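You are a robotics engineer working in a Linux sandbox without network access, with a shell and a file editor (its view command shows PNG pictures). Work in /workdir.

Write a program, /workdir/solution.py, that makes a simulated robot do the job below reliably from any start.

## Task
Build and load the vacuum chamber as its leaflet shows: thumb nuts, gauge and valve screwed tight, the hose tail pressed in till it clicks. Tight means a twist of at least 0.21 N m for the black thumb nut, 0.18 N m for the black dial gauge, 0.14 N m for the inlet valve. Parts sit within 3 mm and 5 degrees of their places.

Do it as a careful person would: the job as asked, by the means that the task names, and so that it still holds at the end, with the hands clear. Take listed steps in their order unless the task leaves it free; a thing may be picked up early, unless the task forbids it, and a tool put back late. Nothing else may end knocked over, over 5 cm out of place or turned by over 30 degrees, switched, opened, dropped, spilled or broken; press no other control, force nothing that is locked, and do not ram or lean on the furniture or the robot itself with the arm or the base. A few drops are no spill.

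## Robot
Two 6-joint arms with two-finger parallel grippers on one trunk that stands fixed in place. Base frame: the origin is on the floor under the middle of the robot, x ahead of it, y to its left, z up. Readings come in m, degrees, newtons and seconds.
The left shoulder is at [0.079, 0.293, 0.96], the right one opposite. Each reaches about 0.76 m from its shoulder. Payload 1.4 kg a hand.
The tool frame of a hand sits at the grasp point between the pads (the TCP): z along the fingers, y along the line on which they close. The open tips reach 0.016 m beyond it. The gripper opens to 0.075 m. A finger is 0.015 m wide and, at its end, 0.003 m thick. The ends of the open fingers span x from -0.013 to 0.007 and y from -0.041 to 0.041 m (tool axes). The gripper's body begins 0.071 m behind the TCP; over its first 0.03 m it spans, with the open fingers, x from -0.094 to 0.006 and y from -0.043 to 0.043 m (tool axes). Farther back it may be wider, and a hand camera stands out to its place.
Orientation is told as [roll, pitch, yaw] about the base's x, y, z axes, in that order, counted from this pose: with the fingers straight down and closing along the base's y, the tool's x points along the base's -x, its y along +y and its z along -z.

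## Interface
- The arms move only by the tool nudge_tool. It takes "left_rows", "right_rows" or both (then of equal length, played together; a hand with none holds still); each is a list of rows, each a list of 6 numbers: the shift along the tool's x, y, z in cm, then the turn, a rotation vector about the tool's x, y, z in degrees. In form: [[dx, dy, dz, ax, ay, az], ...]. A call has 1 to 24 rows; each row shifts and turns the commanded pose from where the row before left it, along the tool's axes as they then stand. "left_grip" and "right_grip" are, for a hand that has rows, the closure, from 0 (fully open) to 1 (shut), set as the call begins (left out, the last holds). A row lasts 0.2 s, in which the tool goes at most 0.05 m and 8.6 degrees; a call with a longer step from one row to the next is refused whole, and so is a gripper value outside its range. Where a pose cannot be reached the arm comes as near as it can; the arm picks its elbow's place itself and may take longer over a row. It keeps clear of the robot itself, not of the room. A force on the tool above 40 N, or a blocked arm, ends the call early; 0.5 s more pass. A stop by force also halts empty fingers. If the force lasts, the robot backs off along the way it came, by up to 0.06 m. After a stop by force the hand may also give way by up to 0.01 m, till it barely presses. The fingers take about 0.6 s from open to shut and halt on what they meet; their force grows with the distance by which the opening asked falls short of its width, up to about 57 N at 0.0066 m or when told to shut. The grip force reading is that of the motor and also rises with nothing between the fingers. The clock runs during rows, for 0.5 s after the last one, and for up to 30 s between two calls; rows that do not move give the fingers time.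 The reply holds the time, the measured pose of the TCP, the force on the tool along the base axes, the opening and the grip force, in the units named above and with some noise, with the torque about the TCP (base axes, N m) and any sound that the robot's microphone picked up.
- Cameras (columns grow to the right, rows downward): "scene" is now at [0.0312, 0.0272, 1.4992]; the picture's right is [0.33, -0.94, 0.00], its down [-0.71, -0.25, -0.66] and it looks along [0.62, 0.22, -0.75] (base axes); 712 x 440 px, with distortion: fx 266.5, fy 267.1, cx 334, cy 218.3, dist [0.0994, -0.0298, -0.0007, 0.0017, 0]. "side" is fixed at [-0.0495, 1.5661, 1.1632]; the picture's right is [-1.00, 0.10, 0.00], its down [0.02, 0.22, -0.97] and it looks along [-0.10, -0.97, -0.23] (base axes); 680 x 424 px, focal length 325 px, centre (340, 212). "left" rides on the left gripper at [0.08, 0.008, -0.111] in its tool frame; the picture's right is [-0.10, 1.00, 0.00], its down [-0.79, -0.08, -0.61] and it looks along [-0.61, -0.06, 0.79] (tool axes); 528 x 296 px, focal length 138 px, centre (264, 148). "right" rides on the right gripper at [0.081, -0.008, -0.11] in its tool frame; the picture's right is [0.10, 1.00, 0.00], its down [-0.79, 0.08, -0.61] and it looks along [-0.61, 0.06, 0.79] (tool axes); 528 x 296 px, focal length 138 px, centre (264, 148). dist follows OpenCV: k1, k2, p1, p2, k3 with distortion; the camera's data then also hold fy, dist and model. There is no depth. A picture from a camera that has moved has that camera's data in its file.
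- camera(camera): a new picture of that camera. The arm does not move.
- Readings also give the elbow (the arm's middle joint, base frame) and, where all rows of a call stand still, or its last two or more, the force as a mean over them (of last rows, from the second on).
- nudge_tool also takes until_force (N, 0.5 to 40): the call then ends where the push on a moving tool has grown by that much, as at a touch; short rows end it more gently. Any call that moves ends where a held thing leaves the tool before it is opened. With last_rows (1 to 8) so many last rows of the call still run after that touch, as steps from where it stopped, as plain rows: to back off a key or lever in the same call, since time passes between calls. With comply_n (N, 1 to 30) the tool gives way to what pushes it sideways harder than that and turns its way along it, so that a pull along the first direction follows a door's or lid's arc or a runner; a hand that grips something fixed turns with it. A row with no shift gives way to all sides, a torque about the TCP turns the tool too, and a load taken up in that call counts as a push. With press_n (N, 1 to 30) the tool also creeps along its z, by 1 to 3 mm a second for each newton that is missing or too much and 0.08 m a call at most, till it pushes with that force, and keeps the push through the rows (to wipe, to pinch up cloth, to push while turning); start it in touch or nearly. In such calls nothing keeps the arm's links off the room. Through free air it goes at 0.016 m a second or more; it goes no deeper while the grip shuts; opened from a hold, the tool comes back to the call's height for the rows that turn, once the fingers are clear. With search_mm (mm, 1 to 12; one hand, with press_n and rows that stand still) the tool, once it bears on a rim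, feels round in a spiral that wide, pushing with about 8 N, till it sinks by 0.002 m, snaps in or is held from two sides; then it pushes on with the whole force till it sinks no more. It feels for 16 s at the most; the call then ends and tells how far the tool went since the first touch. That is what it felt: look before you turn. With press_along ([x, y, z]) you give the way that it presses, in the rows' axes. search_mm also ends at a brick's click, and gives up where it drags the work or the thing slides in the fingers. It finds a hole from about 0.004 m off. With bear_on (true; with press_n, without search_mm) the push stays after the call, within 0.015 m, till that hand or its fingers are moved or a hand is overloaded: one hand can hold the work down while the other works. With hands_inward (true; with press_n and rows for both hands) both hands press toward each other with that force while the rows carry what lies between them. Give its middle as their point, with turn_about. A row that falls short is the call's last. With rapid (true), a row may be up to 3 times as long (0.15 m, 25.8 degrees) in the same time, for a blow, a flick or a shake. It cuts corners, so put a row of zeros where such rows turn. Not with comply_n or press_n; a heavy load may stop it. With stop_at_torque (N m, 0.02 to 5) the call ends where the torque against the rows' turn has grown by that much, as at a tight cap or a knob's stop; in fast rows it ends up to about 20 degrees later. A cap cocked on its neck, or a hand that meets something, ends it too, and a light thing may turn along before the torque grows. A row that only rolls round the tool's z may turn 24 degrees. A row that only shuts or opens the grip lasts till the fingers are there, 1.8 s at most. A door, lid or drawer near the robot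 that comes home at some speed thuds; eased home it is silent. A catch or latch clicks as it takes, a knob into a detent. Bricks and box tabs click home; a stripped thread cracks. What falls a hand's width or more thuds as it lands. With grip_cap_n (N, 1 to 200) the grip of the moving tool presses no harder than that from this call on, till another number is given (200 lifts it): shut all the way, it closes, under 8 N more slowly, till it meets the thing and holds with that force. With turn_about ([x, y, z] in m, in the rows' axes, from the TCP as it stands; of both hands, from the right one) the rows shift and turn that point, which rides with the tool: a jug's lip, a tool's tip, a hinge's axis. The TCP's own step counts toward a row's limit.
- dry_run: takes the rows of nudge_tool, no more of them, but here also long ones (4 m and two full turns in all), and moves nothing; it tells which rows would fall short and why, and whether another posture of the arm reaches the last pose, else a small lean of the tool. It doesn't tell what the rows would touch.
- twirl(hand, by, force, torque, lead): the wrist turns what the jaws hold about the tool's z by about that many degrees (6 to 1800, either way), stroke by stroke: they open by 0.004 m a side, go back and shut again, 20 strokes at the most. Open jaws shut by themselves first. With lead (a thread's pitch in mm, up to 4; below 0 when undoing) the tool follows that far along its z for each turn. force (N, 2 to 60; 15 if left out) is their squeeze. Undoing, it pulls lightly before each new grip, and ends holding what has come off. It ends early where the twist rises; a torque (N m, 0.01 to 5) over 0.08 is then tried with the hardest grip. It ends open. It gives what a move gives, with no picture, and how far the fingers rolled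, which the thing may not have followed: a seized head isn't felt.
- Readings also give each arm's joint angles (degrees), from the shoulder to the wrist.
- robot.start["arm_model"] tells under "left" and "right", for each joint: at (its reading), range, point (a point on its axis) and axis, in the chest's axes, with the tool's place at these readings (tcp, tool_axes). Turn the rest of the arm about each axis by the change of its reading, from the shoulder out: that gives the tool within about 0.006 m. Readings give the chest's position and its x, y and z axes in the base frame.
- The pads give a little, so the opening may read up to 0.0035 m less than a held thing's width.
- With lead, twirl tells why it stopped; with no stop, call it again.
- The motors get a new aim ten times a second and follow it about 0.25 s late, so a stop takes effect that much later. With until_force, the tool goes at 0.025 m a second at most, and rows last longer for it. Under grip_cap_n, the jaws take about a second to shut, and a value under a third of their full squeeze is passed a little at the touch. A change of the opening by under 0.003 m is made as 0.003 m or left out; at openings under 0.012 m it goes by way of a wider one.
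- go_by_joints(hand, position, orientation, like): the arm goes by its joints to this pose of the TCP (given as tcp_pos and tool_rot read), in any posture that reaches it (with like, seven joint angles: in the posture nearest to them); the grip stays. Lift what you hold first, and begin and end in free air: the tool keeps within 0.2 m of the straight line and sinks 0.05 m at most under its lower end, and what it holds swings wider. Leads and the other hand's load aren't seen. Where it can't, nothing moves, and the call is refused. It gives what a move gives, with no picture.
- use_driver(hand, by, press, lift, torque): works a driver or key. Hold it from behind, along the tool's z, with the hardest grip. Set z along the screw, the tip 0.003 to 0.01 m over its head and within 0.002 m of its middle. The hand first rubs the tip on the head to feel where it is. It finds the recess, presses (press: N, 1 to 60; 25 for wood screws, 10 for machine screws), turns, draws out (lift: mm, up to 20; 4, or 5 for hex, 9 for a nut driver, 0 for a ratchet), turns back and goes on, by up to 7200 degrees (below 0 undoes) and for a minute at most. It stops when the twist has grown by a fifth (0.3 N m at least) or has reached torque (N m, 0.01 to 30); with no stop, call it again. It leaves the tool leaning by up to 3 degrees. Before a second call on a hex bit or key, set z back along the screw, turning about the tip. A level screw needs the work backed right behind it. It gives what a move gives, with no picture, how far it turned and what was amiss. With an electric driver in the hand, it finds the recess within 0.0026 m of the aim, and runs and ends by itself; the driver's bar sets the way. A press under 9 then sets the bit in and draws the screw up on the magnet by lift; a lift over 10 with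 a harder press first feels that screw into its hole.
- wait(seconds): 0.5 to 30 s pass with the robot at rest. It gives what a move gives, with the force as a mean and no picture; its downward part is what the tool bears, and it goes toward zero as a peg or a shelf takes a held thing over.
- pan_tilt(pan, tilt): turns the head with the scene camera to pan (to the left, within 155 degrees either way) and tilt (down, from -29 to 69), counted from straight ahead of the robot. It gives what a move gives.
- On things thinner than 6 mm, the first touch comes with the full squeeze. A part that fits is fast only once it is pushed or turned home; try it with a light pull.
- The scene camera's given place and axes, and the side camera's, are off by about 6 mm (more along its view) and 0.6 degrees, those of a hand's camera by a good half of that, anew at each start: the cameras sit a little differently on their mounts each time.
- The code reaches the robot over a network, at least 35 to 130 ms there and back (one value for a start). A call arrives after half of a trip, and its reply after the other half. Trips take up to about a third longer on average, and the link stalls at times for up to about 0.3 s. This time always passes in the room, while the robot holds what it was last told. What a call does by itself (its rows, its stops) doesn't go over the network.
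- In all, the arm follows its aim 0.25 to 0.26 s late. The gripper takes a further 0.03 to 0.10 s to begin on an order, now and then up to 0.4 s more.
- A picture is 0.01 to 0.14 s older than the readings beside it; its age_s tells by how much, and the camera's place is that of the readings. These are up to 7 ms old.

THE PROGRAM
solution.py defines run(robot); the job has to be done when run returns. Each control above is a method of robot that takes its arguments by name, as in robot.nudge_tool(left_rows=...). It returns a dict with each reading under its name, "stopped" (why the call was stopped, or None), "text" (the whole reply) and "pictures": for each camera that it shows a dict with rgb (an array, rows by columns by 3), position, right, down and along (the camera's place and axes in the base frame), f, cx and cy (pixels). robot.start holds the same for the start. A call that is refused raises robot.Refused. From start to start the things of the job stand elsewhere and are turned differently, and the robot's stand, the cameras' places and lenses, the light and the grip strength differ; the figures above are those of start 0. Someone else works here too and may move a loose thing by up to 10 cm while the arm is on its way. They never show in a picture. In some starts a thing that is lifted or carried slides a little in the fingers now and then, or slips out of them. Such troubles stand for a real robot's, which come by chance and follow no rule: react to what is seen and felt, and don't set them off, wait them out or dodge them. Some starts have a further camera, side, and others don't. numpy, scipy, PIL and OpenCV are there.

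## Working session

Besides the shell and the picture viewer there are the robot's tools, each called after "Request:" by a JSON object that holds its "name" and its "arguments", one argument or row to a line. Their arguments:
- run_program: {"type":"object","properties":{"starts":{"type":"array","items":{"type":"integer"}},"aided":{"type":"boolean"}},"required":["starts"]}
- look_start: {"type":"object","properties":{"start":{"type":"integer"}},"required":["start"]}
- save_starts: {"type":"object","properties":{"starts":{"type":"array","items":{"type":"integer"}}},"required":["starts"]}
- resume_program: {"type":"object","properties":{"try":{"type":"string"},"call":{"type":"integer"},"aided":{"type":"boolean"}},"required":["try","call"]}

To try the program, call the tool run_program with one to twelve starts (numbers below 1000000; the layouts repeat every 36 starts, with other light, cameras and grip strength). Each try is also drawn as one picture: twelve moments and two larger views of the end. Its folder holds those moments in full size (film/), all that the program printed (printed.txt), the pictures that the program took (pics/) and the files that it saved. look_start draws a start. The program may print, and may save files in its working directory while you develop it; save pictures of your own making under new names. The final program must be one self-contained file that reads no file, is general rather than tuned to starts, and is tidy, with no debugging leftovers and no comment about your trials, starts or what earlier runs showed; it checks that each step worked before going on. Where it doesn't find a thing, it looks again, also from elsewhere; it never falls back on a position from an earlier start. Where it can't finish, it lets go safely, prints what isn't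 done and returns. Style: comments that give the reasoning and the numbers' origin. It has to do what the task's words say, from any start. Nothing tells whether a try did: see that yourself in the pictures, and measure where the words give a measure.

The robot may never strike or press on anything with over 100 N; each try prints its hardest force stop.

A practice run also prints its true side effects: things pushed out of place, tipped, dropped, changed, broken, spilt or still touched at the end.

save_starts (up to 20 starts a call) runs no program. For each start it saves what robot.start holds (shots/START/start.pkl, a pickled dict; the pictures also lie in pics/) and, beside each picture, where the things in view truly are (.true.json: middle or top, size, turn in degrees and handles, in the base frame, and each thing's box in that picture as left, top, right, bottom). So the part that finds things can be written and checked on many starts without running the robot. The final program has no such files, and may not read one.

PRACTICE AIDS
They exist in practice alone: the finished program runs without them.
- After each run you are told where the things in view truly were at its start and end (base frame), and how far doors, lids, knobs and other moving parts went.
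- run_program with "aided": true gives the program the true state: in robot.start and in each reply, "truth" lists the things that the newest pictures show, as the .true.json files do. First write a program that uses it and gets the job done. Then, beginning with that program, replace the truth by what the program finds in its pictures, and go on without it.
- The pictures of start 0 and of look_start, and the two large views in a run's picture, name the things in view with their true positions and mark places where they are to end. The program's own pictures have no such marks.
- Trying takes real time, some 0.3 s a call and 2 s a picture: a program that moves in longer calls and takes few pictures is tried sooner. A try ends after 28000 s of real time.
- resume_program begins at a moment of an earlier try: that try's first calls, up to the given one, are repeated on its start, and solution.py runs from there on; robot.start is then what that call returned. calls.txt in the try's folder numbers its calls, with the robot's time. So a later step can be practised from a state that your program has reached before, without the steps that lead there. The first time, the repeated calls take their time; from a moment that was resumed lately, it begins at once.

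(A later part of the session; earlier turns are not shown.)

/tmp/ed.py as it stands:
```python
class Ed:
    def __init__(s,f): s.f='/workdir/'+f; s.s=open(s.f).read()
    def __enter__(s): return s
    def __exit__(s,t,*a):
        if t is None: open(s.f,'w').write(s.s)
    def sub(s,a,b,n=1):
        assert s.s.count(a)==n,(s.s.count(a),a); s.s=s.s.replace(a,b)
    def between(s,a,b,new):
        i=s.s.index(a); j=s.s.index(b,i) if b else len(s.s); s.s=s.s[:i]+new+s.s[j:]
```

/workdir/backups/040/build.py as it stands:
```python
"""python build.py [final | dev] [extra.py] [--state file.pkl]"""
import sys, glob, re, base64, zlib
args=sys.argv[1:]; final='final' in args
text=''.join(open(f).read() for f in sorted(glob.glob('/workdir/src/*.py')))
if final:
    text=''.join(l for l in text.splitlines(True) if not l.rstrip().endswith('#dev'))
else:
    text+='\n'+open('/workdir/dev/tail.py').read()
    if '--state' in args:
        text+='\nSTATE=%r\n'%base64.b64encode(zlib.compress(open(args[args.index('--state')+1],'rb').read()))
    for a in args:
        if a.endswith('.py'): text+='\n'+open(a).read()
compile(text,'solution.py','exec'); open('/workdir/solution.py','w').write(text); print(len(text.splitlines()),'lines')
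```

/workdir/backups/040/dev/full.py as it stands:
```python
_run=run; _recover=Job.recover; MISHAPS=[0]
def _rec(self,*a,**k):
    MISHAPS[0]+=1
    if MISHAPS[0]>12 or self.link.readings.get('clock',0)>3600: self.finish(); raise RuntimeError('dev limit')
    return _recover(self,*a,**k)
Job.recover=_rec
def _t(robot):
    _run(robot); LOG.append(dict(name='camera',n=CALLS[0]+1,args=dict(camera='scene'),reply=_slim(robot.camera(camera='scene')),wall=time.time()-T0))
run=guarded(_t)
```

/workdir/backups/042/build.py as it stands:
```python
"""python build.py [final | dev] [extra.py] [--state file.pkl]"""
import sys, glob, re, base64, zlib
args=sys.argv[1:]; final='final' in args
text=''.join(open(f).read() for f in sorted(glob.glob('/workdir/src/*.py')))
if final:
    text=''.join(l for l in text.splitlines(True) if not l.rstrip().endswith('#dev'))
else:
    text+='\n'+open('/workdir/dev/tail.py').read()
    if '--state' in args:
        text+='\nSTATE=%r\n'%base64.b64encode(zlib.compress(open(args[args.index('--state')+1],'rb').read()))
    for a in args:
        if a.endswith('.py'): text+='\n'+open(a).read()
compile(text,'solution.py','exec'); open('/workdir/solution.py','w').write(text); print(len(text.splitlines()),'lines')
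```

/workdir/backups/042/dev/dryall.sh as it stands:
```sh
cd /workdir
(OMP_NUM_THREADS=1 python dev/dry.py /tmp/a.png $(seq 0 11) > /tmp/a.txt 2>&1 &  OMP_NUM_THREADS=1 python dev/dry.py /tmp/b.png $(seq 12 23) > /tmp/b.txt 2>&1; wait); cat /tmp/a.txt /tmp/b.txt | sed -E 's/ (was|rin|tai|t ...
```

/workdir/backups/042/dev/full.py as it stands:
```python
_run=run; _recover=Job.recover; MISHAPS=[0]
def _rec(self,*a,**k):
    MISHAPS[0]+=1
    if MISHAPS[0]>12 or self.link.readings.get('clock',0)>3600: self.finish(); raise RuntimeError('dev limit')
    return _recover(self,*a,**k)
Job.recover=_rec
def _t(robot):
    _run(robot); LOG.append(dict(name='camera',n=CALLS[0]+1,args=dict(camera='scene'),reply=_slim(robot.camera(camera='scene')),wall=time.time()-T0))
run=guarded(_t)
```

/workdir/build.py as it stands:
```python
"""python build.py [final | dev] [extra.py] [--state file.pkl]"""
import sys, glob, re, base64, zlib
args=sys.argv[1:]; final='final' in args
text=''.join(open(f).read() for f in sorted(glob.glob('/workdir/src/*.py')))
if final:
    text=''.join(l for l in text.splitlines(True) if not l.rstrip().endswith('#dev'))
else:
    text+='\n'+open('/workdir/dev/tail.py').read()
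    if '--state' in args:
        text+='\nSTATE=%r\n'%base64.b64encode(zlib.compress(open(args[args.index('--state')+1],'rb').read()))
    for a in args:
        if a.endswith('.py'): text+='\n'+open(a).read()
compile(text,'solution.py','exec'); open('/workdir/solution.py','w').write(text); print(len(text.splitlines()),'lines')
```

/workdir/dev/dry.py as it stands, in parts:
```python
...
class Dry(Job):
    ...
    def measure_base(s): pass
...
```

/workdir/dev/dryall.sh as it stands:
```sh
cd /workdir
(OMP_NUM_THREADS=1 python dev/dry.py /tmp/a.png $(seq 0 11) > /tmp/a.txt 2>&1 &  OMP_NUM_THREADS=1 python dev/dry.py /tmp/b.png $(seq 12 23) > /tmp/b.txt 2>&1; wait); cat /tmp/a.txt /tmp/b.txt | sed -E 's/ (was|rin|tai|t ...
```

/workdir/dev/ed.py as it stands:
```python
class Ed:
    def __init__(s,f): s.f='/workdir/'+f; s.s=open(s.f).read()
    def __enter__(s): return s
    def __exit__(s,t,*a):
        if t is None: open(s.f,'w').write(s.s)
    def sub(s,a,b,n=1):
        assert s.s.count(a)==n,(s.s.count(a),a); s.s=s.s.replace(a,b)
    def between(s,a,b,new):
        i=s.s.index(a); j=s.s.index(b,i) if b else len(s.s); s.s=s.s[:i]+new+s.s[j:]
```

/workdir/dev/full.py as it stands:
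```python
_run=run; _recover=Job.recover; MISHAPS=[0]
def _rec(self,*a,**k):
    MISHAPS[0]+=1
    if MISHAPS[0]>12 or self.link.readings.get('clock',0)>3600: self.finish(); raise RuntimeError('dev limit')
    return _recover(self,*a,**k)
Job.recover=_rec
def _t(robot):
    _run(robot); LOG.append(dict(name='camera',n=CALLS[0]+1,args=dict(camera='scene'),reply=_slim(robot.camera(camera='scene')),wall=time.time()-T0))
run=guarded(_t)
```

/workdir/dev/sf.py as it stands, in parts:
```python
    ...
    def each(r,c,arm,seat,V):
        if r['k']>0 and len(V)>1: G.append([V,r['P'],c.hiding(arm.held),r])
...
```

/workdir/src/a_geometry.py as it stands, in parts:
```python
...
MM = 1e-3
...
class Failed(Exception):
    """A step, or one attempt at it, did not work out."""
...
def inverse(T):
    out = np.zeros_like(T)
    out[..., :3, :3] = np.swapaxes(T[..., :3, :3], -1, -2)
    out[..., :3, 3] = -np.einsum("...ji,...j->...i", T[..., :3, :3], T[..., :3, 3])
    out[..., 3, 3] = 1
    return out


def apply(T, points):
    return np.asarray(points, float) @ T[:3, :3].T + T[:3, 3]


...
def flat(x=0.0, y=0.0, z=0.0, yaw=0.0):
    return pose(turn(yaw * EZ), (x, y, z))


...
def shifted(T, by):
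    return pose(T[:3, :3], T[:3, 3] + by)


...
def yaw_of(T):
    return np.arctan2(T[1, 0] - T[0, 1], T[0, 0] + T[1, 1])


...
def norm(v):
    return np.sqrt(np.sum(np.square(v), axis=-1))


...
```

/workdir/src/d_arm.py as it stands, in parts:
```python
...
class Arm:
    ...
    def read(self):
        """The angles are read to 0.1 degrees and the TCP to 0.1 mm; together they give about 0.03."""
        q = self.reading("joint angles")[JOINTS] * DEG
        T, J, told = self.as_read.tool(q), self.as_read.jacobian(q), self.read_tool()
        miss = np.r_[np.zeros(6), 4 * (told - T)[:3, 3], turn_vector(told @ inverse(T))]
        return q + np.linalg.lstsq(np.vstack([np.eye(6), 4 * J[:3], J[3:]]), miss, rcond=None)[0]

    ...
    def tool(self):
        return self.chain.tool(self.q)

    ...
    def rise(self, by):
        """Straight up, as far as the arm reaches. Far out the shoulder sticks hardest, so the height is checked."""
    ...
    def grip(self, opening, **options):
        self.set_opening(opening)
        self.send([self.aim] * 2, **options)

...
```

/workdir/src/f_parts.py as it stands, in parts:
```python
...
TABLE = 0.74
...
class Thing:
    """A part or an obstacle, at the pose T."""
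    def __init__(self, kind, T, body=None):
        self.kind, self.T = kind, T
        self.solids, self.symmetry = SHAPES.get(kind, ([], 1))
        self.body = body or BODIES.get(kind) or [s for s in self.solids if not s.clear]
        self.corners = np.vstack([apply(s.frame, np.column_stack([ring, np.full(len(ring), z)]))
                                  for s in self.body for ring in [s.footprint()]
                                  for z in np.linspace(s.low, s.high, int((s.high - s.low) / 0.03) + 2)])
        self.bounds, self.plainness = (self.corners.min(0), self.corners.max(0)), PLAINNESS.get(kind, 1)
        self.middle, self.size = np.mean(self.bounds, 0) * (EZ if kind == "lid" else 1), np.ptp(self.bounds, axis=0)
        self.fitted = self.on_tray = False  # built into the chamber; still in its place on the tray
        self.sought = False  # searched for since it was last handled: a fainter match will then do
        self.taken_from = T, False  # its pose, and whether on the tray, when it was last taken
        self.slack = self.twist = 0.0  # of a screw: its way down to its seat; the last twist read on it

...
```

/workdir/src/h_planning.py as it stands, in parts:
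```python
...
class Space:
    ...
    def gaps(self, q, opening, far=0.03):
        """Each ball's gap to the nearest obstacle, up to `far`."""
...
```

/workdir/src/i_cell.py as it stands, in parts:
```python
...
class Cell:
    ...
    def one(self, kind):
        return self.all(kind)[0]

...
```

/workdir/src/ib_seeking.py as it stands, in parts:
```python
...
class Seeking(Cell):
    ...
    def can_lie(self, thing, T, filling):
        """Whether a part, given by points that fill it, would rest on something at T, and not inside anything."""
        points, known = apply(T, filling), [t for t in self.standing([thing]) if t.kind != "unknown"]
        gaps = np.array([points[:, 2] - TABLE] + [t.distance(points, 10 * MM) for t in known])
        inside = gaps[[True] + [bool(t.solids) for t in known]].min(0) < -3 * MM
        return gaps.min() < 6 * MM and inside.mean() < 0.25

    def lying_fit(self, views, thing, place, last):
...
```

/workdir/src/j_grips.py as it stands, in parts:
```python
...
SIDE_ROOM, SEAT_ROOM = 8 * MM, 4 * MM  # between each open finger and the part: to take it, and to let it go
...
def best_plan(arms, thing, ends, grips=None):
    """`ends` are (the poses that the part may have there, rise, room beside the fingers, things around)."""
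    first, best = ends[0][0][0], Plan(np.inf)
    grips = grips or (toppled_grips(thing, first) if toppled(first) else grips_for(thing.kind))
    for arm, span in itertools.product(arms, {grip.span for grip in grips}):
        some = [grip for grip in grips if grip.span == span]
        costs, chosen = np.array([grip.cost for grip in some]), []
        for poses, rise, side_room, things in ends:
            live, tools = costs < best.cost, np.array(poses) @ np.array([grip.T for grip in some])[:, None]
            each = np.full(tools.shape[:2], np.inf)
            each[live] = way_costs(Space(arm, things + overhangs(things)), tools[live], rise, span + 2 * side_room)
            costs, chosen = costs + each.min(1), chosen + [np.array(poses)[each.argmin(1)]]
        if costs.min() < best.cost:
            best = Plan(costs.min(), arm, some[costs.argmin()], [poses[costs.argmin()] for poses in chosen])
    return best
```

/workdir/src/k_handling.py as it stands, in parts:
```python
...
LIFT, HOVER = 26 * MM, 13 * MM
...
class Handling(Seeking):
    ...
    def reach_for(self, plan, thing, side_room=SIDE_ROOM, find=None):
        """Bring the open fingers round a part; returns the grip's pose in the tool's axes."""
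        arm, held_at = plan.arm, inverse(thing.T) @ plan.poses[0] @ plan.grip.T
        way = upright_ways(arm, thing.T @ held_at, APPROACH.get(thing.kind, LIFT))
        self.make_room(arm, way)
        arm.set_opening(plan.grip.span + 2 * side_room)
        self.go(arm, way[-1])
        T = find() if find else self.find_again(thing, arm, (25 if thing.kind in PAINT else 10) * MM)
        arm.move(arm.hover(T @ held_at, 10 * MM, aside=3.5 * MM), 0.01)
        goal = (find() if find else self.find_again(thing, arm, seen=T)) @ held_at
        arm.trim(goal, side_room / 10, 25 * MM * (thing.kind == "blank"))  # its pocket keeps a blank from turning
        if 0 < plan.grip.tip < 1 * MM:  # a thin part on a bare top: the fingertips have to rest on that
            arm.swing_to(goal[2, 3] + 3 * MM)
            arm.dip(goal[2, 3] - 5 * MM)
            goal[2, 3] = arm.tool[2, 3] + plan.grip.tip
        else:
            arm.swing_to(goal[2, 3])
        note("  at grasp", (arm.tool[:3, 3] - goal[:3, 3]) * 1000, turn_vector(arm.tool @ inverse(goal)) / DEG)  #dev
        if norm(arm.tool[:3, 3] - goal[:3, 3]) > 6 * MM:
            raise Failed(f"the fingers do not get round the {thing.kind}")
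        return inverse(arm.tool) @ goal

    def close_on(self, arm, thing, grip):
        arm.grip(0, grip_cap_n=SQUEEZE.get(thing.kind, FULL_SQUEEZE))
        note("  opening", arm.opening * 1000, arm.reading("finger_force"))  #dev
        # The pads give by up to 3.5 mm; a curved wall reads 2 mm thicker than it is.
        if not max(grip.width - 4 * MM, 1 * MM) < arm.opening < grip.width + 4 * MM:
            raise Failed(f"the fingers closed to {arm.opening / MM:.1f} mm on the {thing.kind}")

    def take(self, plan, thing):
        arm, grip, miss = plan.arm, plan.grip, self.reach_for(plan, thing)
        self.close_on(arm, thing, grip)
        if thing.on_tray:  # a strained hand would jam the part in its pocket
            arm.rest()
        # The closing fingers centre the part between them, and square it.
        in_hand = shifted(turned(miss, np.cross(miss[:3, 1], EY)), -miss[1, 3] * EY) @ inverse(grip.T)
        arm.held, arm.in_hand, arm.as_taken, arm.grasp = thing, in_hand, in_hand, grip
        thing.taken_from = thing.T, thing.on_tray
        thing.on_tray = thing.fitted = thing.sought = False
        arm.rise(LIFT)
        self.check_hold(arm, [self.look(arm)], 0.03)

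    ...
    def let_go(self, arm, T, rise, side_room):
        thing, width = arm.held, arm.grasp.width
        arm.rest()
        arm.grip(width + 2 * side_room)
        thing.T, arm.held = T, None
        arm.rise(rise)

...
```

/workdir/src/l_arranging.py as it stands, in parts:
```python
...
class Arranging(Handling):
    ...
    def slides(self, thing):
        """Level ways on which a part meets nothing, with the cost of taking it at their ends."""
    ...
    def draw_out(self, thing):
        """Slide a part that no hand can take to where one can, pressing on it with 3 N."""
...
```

```bash
cd /workdir && cat > /tmp/e.py <<'E'
exec(open('dev/ed.py').read())
with Ed('src/f_parts.py') as e:
    e.sub('''        self.slack = self.twist = 0.0''','''        self.missed = []  # the grips that have failed on it since, as (the arm's side, the tool's axes)
        self.slack = self.twist = 0.0''')
with Ed('src/j_grips.py') as e:
    e.sub('''            costs, chosen = costs + each.min(1)''','''            for side, axes in thing.missed * (not chosen):  # after a miss, try the other hand, or turn it by 18 degrees
                each += (side == arm.side) * (1 + 2 * (np.sum(tools[..., :3, :3] * axes, (-2, -1)) > 2.9))
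            costs, chosen = costs + each.min(1)''')
with Ed('src/k_handling.py') as e:
    e.sub('''        if norm(arm.tool[:3, 3] - goal[:3, 3]) > 6 * MM:
''','''        if norm(arm.tool[:3, 3] - goal[:3, 3]) > 6 * MM:
            thing.missed.append((arm.side, goal[:3, :3]))
''')
    e.sub('''< grip.width + 4 * MM:
''','''< grip.width + 4 * MM:
            thing.missed.append((arm.side, arm.tool[:3, :3]))
''')
    e.sub('''        thing.taken_from = thing.T, thing.on_tray
        thing.on_tray = thing.fitted = thing.sought = False
        arm.rise(LIFT)
''','''        thing.taken_from, thing.missed, start = (thing.T, thing.on_tray), [], arm.tool
        thing.on_tray = thing.fitted = thing.sought = False
        arm.rise(LIFT)
        if (arm.tool - start)[2, 3] < LIFT / 3:
            T, thing.on_tray = thing.taken_from
            self.let_go(arm, T, LIFT, SIDE_ROOM)
            raise Failed(f"the {thing.kind} does not come up")
''')
with Ed('src/ib_seeking.py') as e:
    e.sub('''        return gaps.min() < 6 * MM and inside.mean() < 0.25
''','''        twins = [norm(apply(t.T, t.middle) - apply(T, t.middle)) for t in known if t.kind == thing.kind]
        return gaps.min() < 6 * MM and inside.mean() < 0.25 and min(twins, default=1) > np.median(thing.size) / 2
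''')
E
python /tmp/e.py; cat src/m_screwing.py; grep -n "def undump" -A22 dev/tail.py; grep -n "def dump" -A12 dev/tail.py
```

```text
# ---------------------------------------------------------------------------
# Screwing and pressing. With the fingers upright the arms hardly reach the lid, so the
# hand stays leaned and circles the screw's axis, stroke by stroke.
# ---------------------------------------------------------------------------

TURNS = np.arange(-270, 271, 5) * DEG  # of the hand about a screw, counted from facing away from the shoulder
QUICK, SLOW = 16 * DEG, 7.5 * DEG  # per row
# N m. Turning freely, the joints' friction reads 0 to 0.11; so a reading this much over "tight" proves it.
SURE_TWIST, AIMED_TWIST = 0.16, 0.20


class Thread:
    """How a kind of part is screwed: the twist that makes it tight (N m) and how that grows on its seat (N m a
    degree), pitch and way from where the thread takes it to just over its seat (mm), its pinch, the opening to
    swing back with (mm), and the turn after which its faces repeat (degrees; 0 for round)."""

    def __init__(self, tight, growth, pitch, way, pinch, opening, faces=0):
        self.tight, self.growth, self.pinch, self.faces = tight, growth / DEG, pinch, faces * DEG
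        self.pitch, self.way, self.opening = pitch * MM / (2 * np.pi), way * MM, opening * MM


THREADS = {"nut": Thread(0.21, 0.007, 1.25, 7.1, (30, 4, 15), 52),
           "valve": Thread(0.14, 0.014, 1.3, 3.5, (19, 32, 43.7), 42),
           "gauge": Thread(0.18, 0.022, 1.3, 3.5, (22, 36, 52), 74, 90)}
RUNNING_SQUEEZE = 16  # N
BEAR_DOWN = pushing(-EZ, -EZ)


class Crank:
    """One arm's grip on an upright screw, and the range of turns that it can hold it at."""

    def __init__(self, arm, at, grip, space, opening):
        self.arm, self.grip, self.at, self.lead, self.squeeze = arm, grip, at.copy(), np.zeros(3), 0
        out = at[:2] - arm.chain.root[:2]
        angles = np.arctan2(out[1], out[0]) + TURNS - yaw_of(grip.T @ pose(FINGERS_DOWN))
        q = np.stack([self.joints(angles), self.joints(angles, LIFT * EZ)])
        able = arm.room(q).min(0) > 5 * DEG
        able[able] = space.clearance(q[0, able], opening) > 2 * MM
        runs = [list(run) for good, run in itertools.groupby(range(len(angles)), lambda k: able[k]) if good]
        run = max(runs, key=lambda run: len(run) - 0.01 * abs(TURNS[run].mean()), default=[0])
        self.low, self.high = angles[run[0]], angles[run[-1]]
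        self.span = self.high - self.low

    def joints(self, angles, shift=0.0):
        poses = np.tile(np.eye(4), (len(angles), 1, 1))
        poses[:, :3, :3], poses[:, :3, 3] = about(2, np.asarray(angles)), self.at + shift
        return self.arm.chain.solve(poses @ self.grip.T)

    @property
    def angle(self):
        middle = (self.low + self.high) / 2
        return middle + wrapped(yaw_of(self.arm.tool @ inverse(self.grip.T)) - middle)

    @property
    def point(self):
        return inverse(self.grip.T)[:3, 3]

    @property
    def off_axis(self):
        return apply(self.arm.tool, self.point) - self.at

    def swing(self, to, shift, step, **options):
        """Circle the axis to an angle, `step` a row, and end `shift` from it."""
        count = int(max(abs(to - self.angle) / step, norm(shift - self.off_axis) / (4 * MM))) + 2
        speed = np.minimum(np.minimum(np.arange(count) + 1, count - np.arange(count)), 2.0)
        share = np.cumsum(speed) / speed.sum()
        path = self.joints(self.angle + share * (to - self.angle), self.off_axis + np.outer(share, shift - self.off_axis))
        if np.isnan(path).any():
            raise Failed(f"out of the {self.arm.side} arm's reach")
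        self.arm.follow(path, at=self.point, rapid=True, **options)

    def swing_back(self, to, opening):
        """With open fingers. Each swing ends off the axis by much the same, so the next one is led by that."""
        self.arm.set_opening(opening)
        self.swing(to, self.lead, QUICK, wait=True)
        self.lead, self.squeeze = np.clip(self.lead - 0.6 * self.off_axis, -5 * MM, 5 * MM), 0
        self.centre(to)

    def centre(self, angle):
        lead = np.zeros(3)
        for _ in range(5):
            note("     off", self.off_axis * 1000, (self.angle - angle) / DEG)  #dev
            if norm(self.off_axis[:2]) > 4.5 * MM:
                self.swing(angle, lead, SLOW)
                lead = lead - 0.6 * self.off_axis
            elif abs(self.off_axis[2]) > 4 * MM:
                self.arm.swing_to(self.arm.tool[2, 3] - self.off_axis[2])
            else:
                return
        raise Failed(f"the {self.arm.side} hand does not get round the screw")


class Screwing(Arranging):
    def best_crank(self, thing):
        thread, things = THREADS[thing.kind], self.standing([thing])
        cranks = [Crank(arm, thing.T[:3, 3], Grip((0, 0), 90 * DEG, lean, *thread.pinch), Space(arm, things), thread.opening)
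                  for arm in self.arms for lean in LEANS[1:]]
        crank = max(cranks, key=lambda crank: min(crank.span, 200 * DEG) - abs(crank.grip.lean - 20 * DEG))
        if crank.span < max(thread.faces + 10 * DEG, 25 * DEG):
            raise Failed(f"neither hand can turn the {thing.kind}")
        return crank

    def start_angle(self, crank, thing):
        """The farthest back that the fingers can take a screw."""
        faces = THREADS[thing.kind].faces
        return crank.high - ((crank.high - yaw_of(thing.T)) % faces if faces else 0)

    def take_up(self, thing):
        """Bring the open fingers of the better hand round a screw."""
        crank, thread = self.best_crank(thing), THREADS[thing.kind]
        arm, angles = crank.arm, np.linspace(crank.low, crank.high, 7)
        note("CRANK", thing.kind, arm.side, crank.span / DEG, crank.grip.lean / DEG)  #dev
        self.make_room(arm, np.vstack([crank.joints(angles), crank.joints(angles, LIFT * EZ)]))
        arm.set_opening(thread.opening)
        self.go(arm, crank.joints([self.start_angle(crank, thing)], LIFT * EZ)[0])
        view = self.look(arm)
        correction = self.anchored(view, self.one("base"))
        yaws = np.arange(-24, 25, 8) * DEG if thread.faces else [0]
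        fit = max((self.fit([view], thing, (0.5, 0.5, 2, 0.5, 0.5, 5), thing.T @ flat(yaw=yaw)) for yaw in yaws),
                  key=lambda fit: fit.match - 0.3 * abs(yaw_of(fit.T @ inverse(thing.T))))
        note("  screw", (fit.T[:3, 3] - thing.T[:3, 3]) * 1000, turn_vector(fit.T @ inverse(thing.T)) / DEG, fit.match, fit.seen)  #dev
        if fit.match > 0.25 * thing.plainness:  # else the grip will tell whether it is there
            thing.T = flat(*thing.T[:3, 3], yaw_of(fit.T))
        crank.at = apply(inverse(correction), thing.T[:3, 3])
        crank.swing(self.start_angle(crank, thing), np.zeros(3), SLOW)
        crank.centre(self.start_angle(crank, thing))
        return crank

    def turn_by(self, crank, thing, angle, squeeze, step):
        """Turn a screw in by up to this angle, with a new grip if need be; returns the twist read at the end."""
        thread, arm = THREADS[thing.kind], crank.arm
        if crank.angle - crank.low < min(angle, 20 * DEG):
            crank.swing_back(self.start_angle(crank, thing), thread.opening)
        start, closing = crank.angle, squeeze != crank.squeeze
        angle, crank.squeeze = min(angle, start - crank.low), squeeze
        sink = np.clip(thing.slack, 0, thread.pitch * angle)
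        if closing and not arm.at_ease:
            arm.rest()
        arm.set_opening(0)
        try:
            crank.swing(start - angle, crank.off_axis * [1, 1, 0] - sink * EZ, step, push=BEAR_DOWN, wait=closing,
                        hold=2 if step == SLOW else 0, grip_cap_n=squeeze)
        finally:
            thing.T = lifted(thing.T, -sink) @ flat(yaw=crank.angle - start)
            thing.slack -= thread.pitch * (start - crank.angle)
            crank.at[2] -= sink
        note("   turned", thing.kind, (thread.way - thing.slack) / thread.pitch / DEG, "lag", (angle - start + crank.angle) / DEG, "Mz", arm.reading("moment")[2], "F", arm.reading("contact_force"), "off", crank.off_axis * 1000, arm.opening * 1000)  #dev
        if arm.opening < crank.grip.width - 5 * MM or norm(crank.off_axis[:2]) > 12 * MM:
            raise Failed(f"the fingers have slipped off the {thing.kind}")
        if thread.faces:  # its faces lie against the pads
            thing.T = nearest_turn(flat(*thing.T[:3, 3], crank.angle), thing.T, round(2 * np.pi / thread.faces))
        return arm.reading("moment")[2]

    def screw(self, thing, tighten=True):
        """Run a screw down with a grip that would slip before the thread strips, then tighten it in short steps.

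        Returns how far it was turned.
        """
        thread, crank, slack = THREADS[thing.kind], self.take_up(thing), thing.slack
        while thing.slack > thread.pitch * 20 * DEG:
            self.turn_by(crank, thing, thing.slack / thread.pitch, RUNNING_SQUEEZE, QUICK)
        while tighten:
            if thing.slack < -thread.way - 3 * MM:  # it may not have followed the light grip at all
                raise Failed(f"the {thing.kind} turns without getting tight")
            angle = np.clip((thread.tight + AIMED_TWIST - thing.twist) / thread.growth, 8 * DEG, 50 * DEG)
            thing.twist = self.turn_by(crank, thing, angle, FULL_SQUEEZE, SLOW)
            tighten = thing.twist < thread.tight + SURE_TWIST
        crank.arm.rest()
        crank.arm.grip(thread.opening)
        crank.arm.rise(LIFT)
        return (slack - thing.slack) / thread.pitch

    def press_home(self, tail):
        """Press the hose tail, which stands in the valve, harder and harder till it clicks."""
        poses, *rest = self.on_table(tail)
        plan = best_plan(self.arms, tail, [(self.random.permutation(poses)[:12], *rest)])  # each try differs
        if not plan.arm:
            raise Failed("neither hand can press the hose tail")
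        arm, point = plan.arm, self.reach_for(plan, tail, side_room=6 * MM)[:3, 3]
        self.close_on(arm, tail, plan.grip)
        read, clicked = arm.read(), self.link.heard()
        for force in range(14, 51, 6):
            arm.bear(read, point, -force * EZ)
            clicked = self.link.heard("click", "snap")
            note("   press", force, (arm.chain.tool(arm.read()) - arm.chain.tool(read))[:3, 3] * 1000, arm.reading("contact_force"), arm.opening * 1000)  #dev
            if clicked or norm(arm.reading("contact_force")) > 32:  # the robot stops at 40 N
                break
        arm.bear(read, point, 0 * EZ)
        fast = clicked or self.stands_pull(arm, tail)
        arm.rest()
        arm.grip(20 * MM)
        arm.rise(LIFT + 10 * MM)
        if not fast:
            raise Failed("the hose tail does not click in")

    def stands_pull(self, arm, tail):
        """Pull with so light a grip that the fingers slide up a tail that is fast; a loose one comes along."""
        other = self.other(arm)
        eyes = [arm] + [other] * self.watch(other, apply(tail.T, tail.corners), arm.tool @ arm.mount)
        arm.rest()
        arm.grip(16 * MM)
        arm.grip(0, grip_cap_n=2)
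        arm.rise(8 * MM)
        views = [self.look(hand) for hand in eyes]
        for view in views:
            self.anchored(view, self.one("base"))
        home = self.one("valve").T @ pose(at=VALVE_TOP * MM * EZ)
        fit = max((self.fit(views, tail, (1, 1, 1, 2, 2, 1), lifted(home, by * MM), (2, 1.5, 1.5)) for by in range(0, 15, 2)),
                  key=lambda fit: fit.match)
        note("   pulled", (fit.T - home)[:3, 3] * 1000, fit.match)  #dev
        return fit.T[2, 3] - home[2, 3] < 2 * MM
40:def undump(cls,robot,d):
41-    cell=cls.__new__(cls); cell.__dict__.update(d['cell']); cell.link=Link(robot); cell.link.readings={**d['readings'],**cell.link.readings}; CALLS[0]=d['n']; cell.things=[]; cell.arms=[]; cell.random=np.random.default_rng(0)
42-    for t in d['things']: cell.things.append(Thing(t['kind'],t['T'])); cell.things[-1].__dict__.update(t)
43-    for a in d['arms']:
44-        a=dict(a); arm=Arm.__new__(Arm); arm.link=cell.link; arm.chain=Chain(a['side']); arm.as_read=Chain(a['side']); arm.chain.root=a.pop('root'); arm.chain.tilt=a.pop('tilt',np.eye(3)); arm.__dict__.update(copy.deepcopy(ARM_DEFAULTS)); arm.__dict__.update(a)
45-        if 'friction' in a: arm.kick=np.full((6,2),.3*DEG); arm.astray=True
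46-        arm.held=None if a['held'] is None else cell.things[a['held']]
47-        if a['grasp']: arm.grasp=Grip.__new__(Grip); arm.grasp.__dict__.update(a['grasp'])
48-        cell.arms.append(arm)
49-    return cell
50-def restore(cls,robot):
51-    return undump(cls,robot,pickle.loads(zlib.decompress(base64.b64decode(STATE)))) if STATE else None
52-def fmt(T): return f'{np.round(T[:3,3]*1000,1)} yaw {yaw_of(T)/DEG:.1f} tilt {tilt_of(T)/DEG:.1f}'
29:def dump(cell):
30-    d={k:v for k,v in cell.__dict__.items() if k not in('link','arms','things','survey_views','first_views','all_fits') and isinstance(v,(int,float,str,list,dict,tuple,np.ndarray,type(None)))}
31-    ix=lambda t: None if t is None else cell.things.index(t)
32-    return dict(cell=d,n=CALLS[0],readings=_slim(cell.link.readings),things=[{k:v for k,v in t.__dict__.items() if k not in('solids','body','corners','bounds','symmetry','middle','size')} for t in cell.things],
33-        arms=[{**{k:v for k,v in a.__dict__.items() if k not in('link','chain','as_read','held','grasp')},'root':a.chain.root,'tilt':a.chain.tilt,'held':ix(a.held),'grasp':getattr(a,'grasp',None) and a.grasp.__dict__} for a in cell.arms])
34-def checkpoint(cell,label=''):
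35-    pickle.dump(dump(cell),open(f'state_{CALLS[0]}.pkl','wb')); note('CHECKPOINT',label,'wall',round(time.time()-T0),'clock',cell.link.readings.get('clock'))
36-SNAPS=[]
37-def snapshot(cell,seat,eyes):
38-    d=copy.deepcopy({k:v for k,v in dump(cell).items() if k!='readings'}); d['readings']={}
39-    d['seat']={**{k:copy.deepcopy(v) for k,v in seat.__dict__.items() if k not in('target','eyes','passes')},'kind':seat.target.kind,'T':seat.target.T.copy(),'eyes':[a.side for a in eyes]}; SNAPS.append(d)
40-def undump(cls,robot,d):
41-    cell=cls.__new__(cls); cell.__dict__.update(d['cell']); cell.link=Link(robot); cell.link.readings={**d['readings'],**cell.link.readings}; CALLS[0]=d['n']; cell.things=[]; cell.arms=[]; cell.random=np.random.default_rng(0)
```

```bash
cd /workdir && cat > /tmp/e.py <<'E'
exec(open('dev/ed.py').read())
with Ed('src/m_screwing.py') as e:
    e.sub('''        arm, point = plan.arm, self.reach_for(plan, tail, side_room=6 * MM)[:3, 3]
''','''        arm, point = plan.arm, (self.reach_for(plan, tail, side_room=6 * MM) @ inverse(plan.grip.T))[:3, 3]
''')
E
python /tmp/e.py; grep -n "reach_for" src/*.py dev/*.py | cut -c1-140; python build.py dev/full.py && time python dev/mock.py 6 dev/full.py 2>&1 | tail -4 | cut -c1-200; time bash dev/dryall.sh | cut -c1-200
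```

```text
src/k_handling.py:72:    def reach_for(self, plan, thing, side_room=SIDE_ROOM, find=None):
src/k_handling.py:104:        arm, grip, miss = plan.arm, plan.grip, self.reach_for(plan, thing)
src/k_handling.py:390:                self.reach_for(plan, ring, 5 * MM, lambda: self.sight_ring(ring, arm)[0])
src/l_arranging.py:203:        self.reach_for(plan, base, DRAG_ROOM)
src/m_screwing.py:181:        arm, point = plan.arm, (self.reach_for(plan, tail, side_room=6 * MM) @ inverse(plan.grip.T))[:3, 3]
dev/dry.py:10:    def reach_for(s,plan,t,*a): s.out.append(f'drag {plan.arm.side[0]} lean{plan.grip.lean/DEG:.0f} c{plan.cost/3:.1f}')
3302 lines
4 DRAG left 12.82 47.00 [-135.    3.    0.] [34.54 29.64 29.8 ]
The chamber is built and loaded.
1123 wall 48.70 cpu 54.97
calls 1123 sim s 2128
0 drag l lean47 c4.1 [0.4  0.08] blaL2 craL3 blaR2 blaR1 blaR3(l220)(l210)(l170) v(l160) g(l200) 12s
1 aside-nutR0 drag l lean47 c4.1 [0.39 0.06] blaL2 craL3 blaR2 blaR1 blaR2(l220)(l210)(l160) v(l160) g(l200) 17s
Traceback (most recent call last):
  File "/workdir/dev/dry.py", line 30, in <module>
    t=next(t for t in c.all(kind) if not t.fitted); c.persist(t,lambda:c.install(t))
                                                    ~~~~~~~~~^^^^^^^^^^^^^^^^^^^^^^^
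  File "/workdir/dev/dry.py", line 6, in persist
    try: a()
         ~^^
  File "/workdir/dev/dry.py", line 30, in <lambda>
    t=next(t for t in c.all(kind) if not t.fitted); c.persist(t,lambda:c.install(t))
                                                                       ~~~~~~~~~^^^
  File "/workdir/dev/dry.py", line 17, in install
    s.persist(t,lambda:s.fetch(t,seat))
    ~~~~~~~~~^^^^^^^^^^^^^^^^^^^^^^^^^^
  File "/workdir/dev/dry.py", line 6, in persist
    try: a()
         ~^^
  File "/workdir/dev/dry.py", line 17, in <lambda>
    s.persist(t,lambda:s.fetch(t,seat))
                       ~~~~~~~^^^^^^^^
  File "/workdir/src/n_job.py", line 131, in fetch
    self.set_aside(thing, onward=[self.in_seat(thing, seat)])
    ~~~~~~~~~~~~~~^^^^^^^^^^^^^^^^^^^^^^^^^^^^^^^^^^^^^^^^^^^
  File "/workdir/src/l_arranging.py", line 67, in set_aside
    for spot in itertools.islice(self.free_spots(thing, arms, list(reserved)), 8):
                ~~~~~~~~~~~~~~~~^^^^^^^^^^^^^^^^^^^^^^^^^^^^^^^^^^^^^^^^^^^^^^^^^
  File "/workdir/src/l_arranging.py", line 31, in free_spots
    yield self.one("stand").T[:3, 3]
          ~~~~~~~~^^^^^^^^^
  File "/workdir/src/i_cell.py", line 36, in one
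    return self.all(kind)[0]
           ~~~~~~~~~~~~~~^^^
IndexError: list index out of range
12 aside-nutL1 drag l lean47 c3.8 [0.47 0.11] blaL2 craL4 blaR3 aside-blaR2 blaL7 blaR4(l210)(l220)(l140) v(l150) g(l150) 13s
Traceback (most recent call last):
  File "/workdir/src/d_arm.py", line 31, in call
    reply = getattr(self.robot, name)(**arguments)
            ~~~~~~~^^^^^^^^^^^^^^^^^^
AttributeError: 'NoRobot' object has no attribute 'go_by_joints'

During handling of the above exception, another exception occurred:

Traceback (most recent call last):
  File "/workdir/dev/dry.py", line 30, in <module>
    t=next(t for t in c.all(kind) if not t.fitted); c.persist(t,lambda:c.install(t))
                                                    ~~~~~~~~~^^^^^^^^^^^^^^^^^^^^^^^
  File "/workdir/dev/dry.py", line 6, in persist
    try: a()
         ~^^
  File "/workdir/dev/dry.py", line 30, in <lambda>
    t=next(t for t in c.all(kind) if not t.fitted); c.persist(t,lambda:c.install(t))
                                                                       ~~~~~~~~~^^^
  File "/workdir/dev/dry.py", line 17, in install
    s.persist(t,lambda:s.fetch(t,seat))
    ~~~~~~~~~^^^^^^^^^^^^^^^^^^^^^^^^^^
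  File "/workdir/dev/dry.py", line 6, in persist
    try: a()
         ~^^
  File "/workdir/dev/dry.py", line 17, in <lambda>
    s.persist(t,lambda:s.fetch(t,seat))
                       ~~~~~~~^^^^^^^^
  File "/workdir/src/n_job.py", line 131, in fetch
    self.set_aside(thing, onward=[self.in_seat(thing, seat)])
    ~~~~~~~~~~~~~~^^^^^^^^^^^^^^^^^^^^^^^^^^^^^^^^^^^^^^^^^^^
  File "/workdir/src/l_arranging.py", line 63, in set_aside
    return self.draw_out(thing)
           ~~~~~~~~~~~~~^^^^^^^
  File "/workdir/src/l_arranging.py", line 128, in draw_out
    self.go(arm, q[0, -1])
    ~~~~~~~^^^^^^^^^^^^^^^
  File "/workdir/src/i_cell.py", line 56, in go
    arm.realign()
    ~~~~~~~~~~~^^
  File "/workdir/src/d_arm.py", line 146, in realign
    self.link.call("go_by_joints", hand=self.side, position=self.reading("tcp_pos").tolist(),
    ~~~~~~~~~~~~~~^^^^^^^^^^^^^^^^^^^^^^^^^^^^^^^^^^^^^^^^^^^^^^^^^^^^^^^^^^^^^^^^^^^^^^^^^^^
  File "/workdir/src/d_arm.py", line 32, in call
    except self.robot.Refused as refusal:
           ^^^^^^^^^^^^^^^^^^
AttributeError: 'NoRobot' object has no attribute 'Refused'
real	0m48.933s
user	0m52.943s
sys	0m2.067s

real	0m37.516s
user	0m58.307s
sys	0m0.668s
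```

```bash
cd /workdir && cat dev/dry.py | cut -c1-260; tail -3 /tmp/a.txt | head -0
```

```text
exec(open('/workdir/dev/fake.py').read())
import time
class Dry(Job):
    out=None
    def persist(s,t,a):
        try: a()
        except Failed as e: s.out.append(f'!!{e}')
    def take(s,plan,t): s.cur=t; s.out.append(f'{t.kind[:3]}{plan.arm.side[0].upper()}{plan.cost:.0f}')
    def put_down(s,arm,T): s.cur.T=T; s.out[-1]='aside-'+s.out[-1]
    def reach_for(s,plan,t,*a): s.out.append(f'drag {plan.arm.side[0]} lean{plan.grip.lean/DEG:.0f} c{plan.cost/3:.1f}')
    def close_on(s,*a): pass
    def pull(s,arm,t,way): t.T=shifted(t.T,way); s.out.append(f'{np.round(t.T[:2,3],2)}')
    def find_again(s,*a): pass
    def measure_base(s): pass
    def install(s,t):
        seat=s.seat_for(t.kind)
        s.persist(t,lambda:s.fetch(t,seat))
        t.T=seat.place; t.fitted=True; t.on_tray=False
        if t.kind in THREADS: k=s.best_crank(t); s.out[-1]+=f'({k.arm.side[0]}{k.span/DEG:.0f})'
for n in ('rest','grip','rise'): setattr(Arm,n,lambda *a,**k:None)
def note(*a): pass
def checkpoint(*a): pass
ims=[]
for s in map(int,sys.argv[2:]):
    c=load_state('fake',s,Dry); c.out=[]; t0=time.time()
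    for n in c.all('nut'):
        if c.one('tray').shadow_distance(n.T[:3,3])<.005: n.T=flat(*next(c.free_spots(n,c.arms[:1],[])))
    c.persist(None,c.bring_base_near); ims.append(plan_view(c,str(s)))
    for kind in ORDER:
        t=next(t for t in c.all(kind) if not t.fitted); c.persist(t,lambda:c.install(t))
    print(s,' '.join(c.out),f'{time.time()-t0:.0f}s',flush=True)
show(ims,4,out=sys.argv[1])
```

```bash
cd /workdir && cat > /tmp/e.py <<'E'
exec(open('dev/ed.py').read())
with Ed('dev/dry.py') as e:
    e.sub("    def measure_base(s): pass\n","    def measure_base(s): pass\n    def draw_out(s,t): t.T=shifted(t.T,min(s.slides(t),key=lambda x:x[0])[1]); s.out.append('DRAW')\n")
    e.sub("c.out=[]; t0=time.time()\n","c.out=[]; t0=time.time(); l=c.one('lid'); c.things.append(Thing('stand',flat(*l.T[:2,3],TABLE,yaw_of(l.T))))\n")
E
python /tmp/e.py; time bash dev/dryall.sh | cut -c1-200
```

```text
0 drag l lean47 c4.1 [0.4  0.08] blaL2 craL3 blaR2 blaR1 blaR3(l220)(l210)(l170) v(l160) g(l200) 13s
1 aside-nutR0 drag l lean47 c4.1 [0.39 0.06] blaL2 craL3 blaR2 blaR1 blaR2(l220)(l210)(l160) v(l160) g(l200) 17s
2 aside-sinL1 aside-nutL0 drag l lean47 c2.8 [0.46 0.09] blaL2 craL3 blaR2 blaR6 blaR4 aside-lidR2 lidR3(l220)(l160)(l150) v(l160) g(l140) 12s
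3 aside-nutL1 aside-nutR0 drag r lean47 c24.9 [ 0.46 -0.02] blaL2 craL3 blaR2 blaR1 blaR2(r220)(l220)(r130) v(r140) g(l140) 13s
4 drag l lean36 c4.7 [0.43 0.05] blaL2 craL3 blaR2 blaR1 blaR3(r200)(l220)(l140) v(l150) g(l160) 19s
5 aside-nutR0 drag l lean47 c3.2 [ 0.41 -0.02] blaL2 aside-craL1 craL3 blaR2 blaR1 blaR2(r220)(l220)(r150) v(r160) g(l150) 17s
6 drag l lean47 c4.3 [0.42 0.06] blaL2 craL4 blaR2 blaR1 blaR3(l200)(l210)(l150) v(l150) g(l190) 14s
7 aside-nutL1 aside-nutL1 drag l lean47 c4.9 [0.45 0.08] blaL2 craL3 blaR2 blaR3 blaR4(l220) nutR3(l220)(l140) v(l140) g(l160) 13s
8 aside-nutL1 aside-nutL0 drag l lean36 c5.1 [0.46 0.07] aside-nutL10 blaL2 craL4 blaR2 blaR3 blaR4(l200)(l220)(l140) v(l140) g(l150) 13s
9 drag l lean47 c3.5 [0.38 0.06] blaL2 craL6 blaR2 blaR1 blaR2(l220) DRAW(l210)(l230) v(l200) g(l210) 22s
10 aside-nutL1 aside-nutR1 drag r lean47 c3.4 [0.41 0.08] blaL2 craL3 blaR2 blaR1 blaR3(l160) nutR3(l220)(l220) v(l160) g(l210) 16s
11 aside-sinR1 aside-nutR0 drag l lean12 c6.4 [ 0.44 -0.02] blaL2 craL3 blaR2 blaR1 blaR2(l150)(r160)(r220) v(l150) g(r150) 17s
12 aside-nutL1 drag l lean47 c3.8 [0.47 0.11] blaL2 craL4 blaR3 aside-blaR2 blaL7 blaR4(l210)(l220)(l140) v(l150) g(l150) 13s
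13 aside-nutL1 drag l lean47 c4.5 [0.46 0.11] aside-craL14 blaL2 craL3 blaR3 aside-blaR1 blaL3 blaR4 DRAW(l200)(l220)(l140) v(l150) g(l160) 13s
14 aside-sinL1 aside-nutR1 drag l lean47 c2.7 [0.42 0.1 ] blaL2 craL3 blaR2 blaR2 blaR4 lidR4(l210)(l220)(l200) v(l220) g(l160) 18s
15 aside-nutR0 drag l lean47 c4.7 [0.41 0.11] blaL2 craL3 blaR1 blaR2 blaR3 redL3(l220)(l210)(l170) v(l230) g(l210) 14s
16 aside-nutR0 drag r lean47 c2.9 [0.4  0.08] blaL2 craL3 blaR2 blaR1 blaR2(l220)(l210)(l160) v(l160) g(l200) 19s
17 aside-sinL1 drag r lean47 c3.3 [0.4  0.04] blaL2 craL3 blaR2 blaR1 blaR2(l200)(l210)(l150) v(l150) g(l210) 14s
18 drag r lean47 c4.9 [0.41 0.02] blaL2 aside-craR6 craR3 blaR2 blaR1 blaR2(l220)(l210)(r160) v(l150) g(l150) 18s
19 aside-sinL1 drag l lean47 c4.5 [0.45 0.03] blaL2 craL3 blaR2 blaR1 blaR3(r200)(l220)(l130) v(l140) g(l150) 13s
20 aside-nutL1 aside-nutR0 aside-nutL0 drag l lean47 c4.1 [ 0.37 -0.02] blaL2 craL3 blaR2 blaR1 blaR2(r210)(l220)(r160) v(r200) g(l170) 20s
21 drag l lean12 c3.4 [0.41 0.  ] blaL2 craL3 blaR2 blaR1 blaR2(l160)(r160)(l220) v(l150) g(r150) 15s
22 aside-nutL0 drag l lean47 c4.7 [0.41 0.1 ] blaL2 craL4 blaR2 blaR2 blaR3 redL3(l220) nutL4(l210)(l160) v(l170) g(l200) 14s
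23 aside-nutL0 aside-nutL1 drag r lean36 c4.5 [0.42 0.1 ] blaL2 aside-craL10 craL4 blaR2 blaR2 blaR3(l220)(l210)(l160) v(l160) g(l230) 16s
real	3m7.968s
user	5m59.345s
sys	0m3.353s
```

```bash
cd /workdir && python build.py dev/full.py && mkdir -p backups/043 && cp -r src dev/*.py backups/043/
```

```text
3302 lines
```

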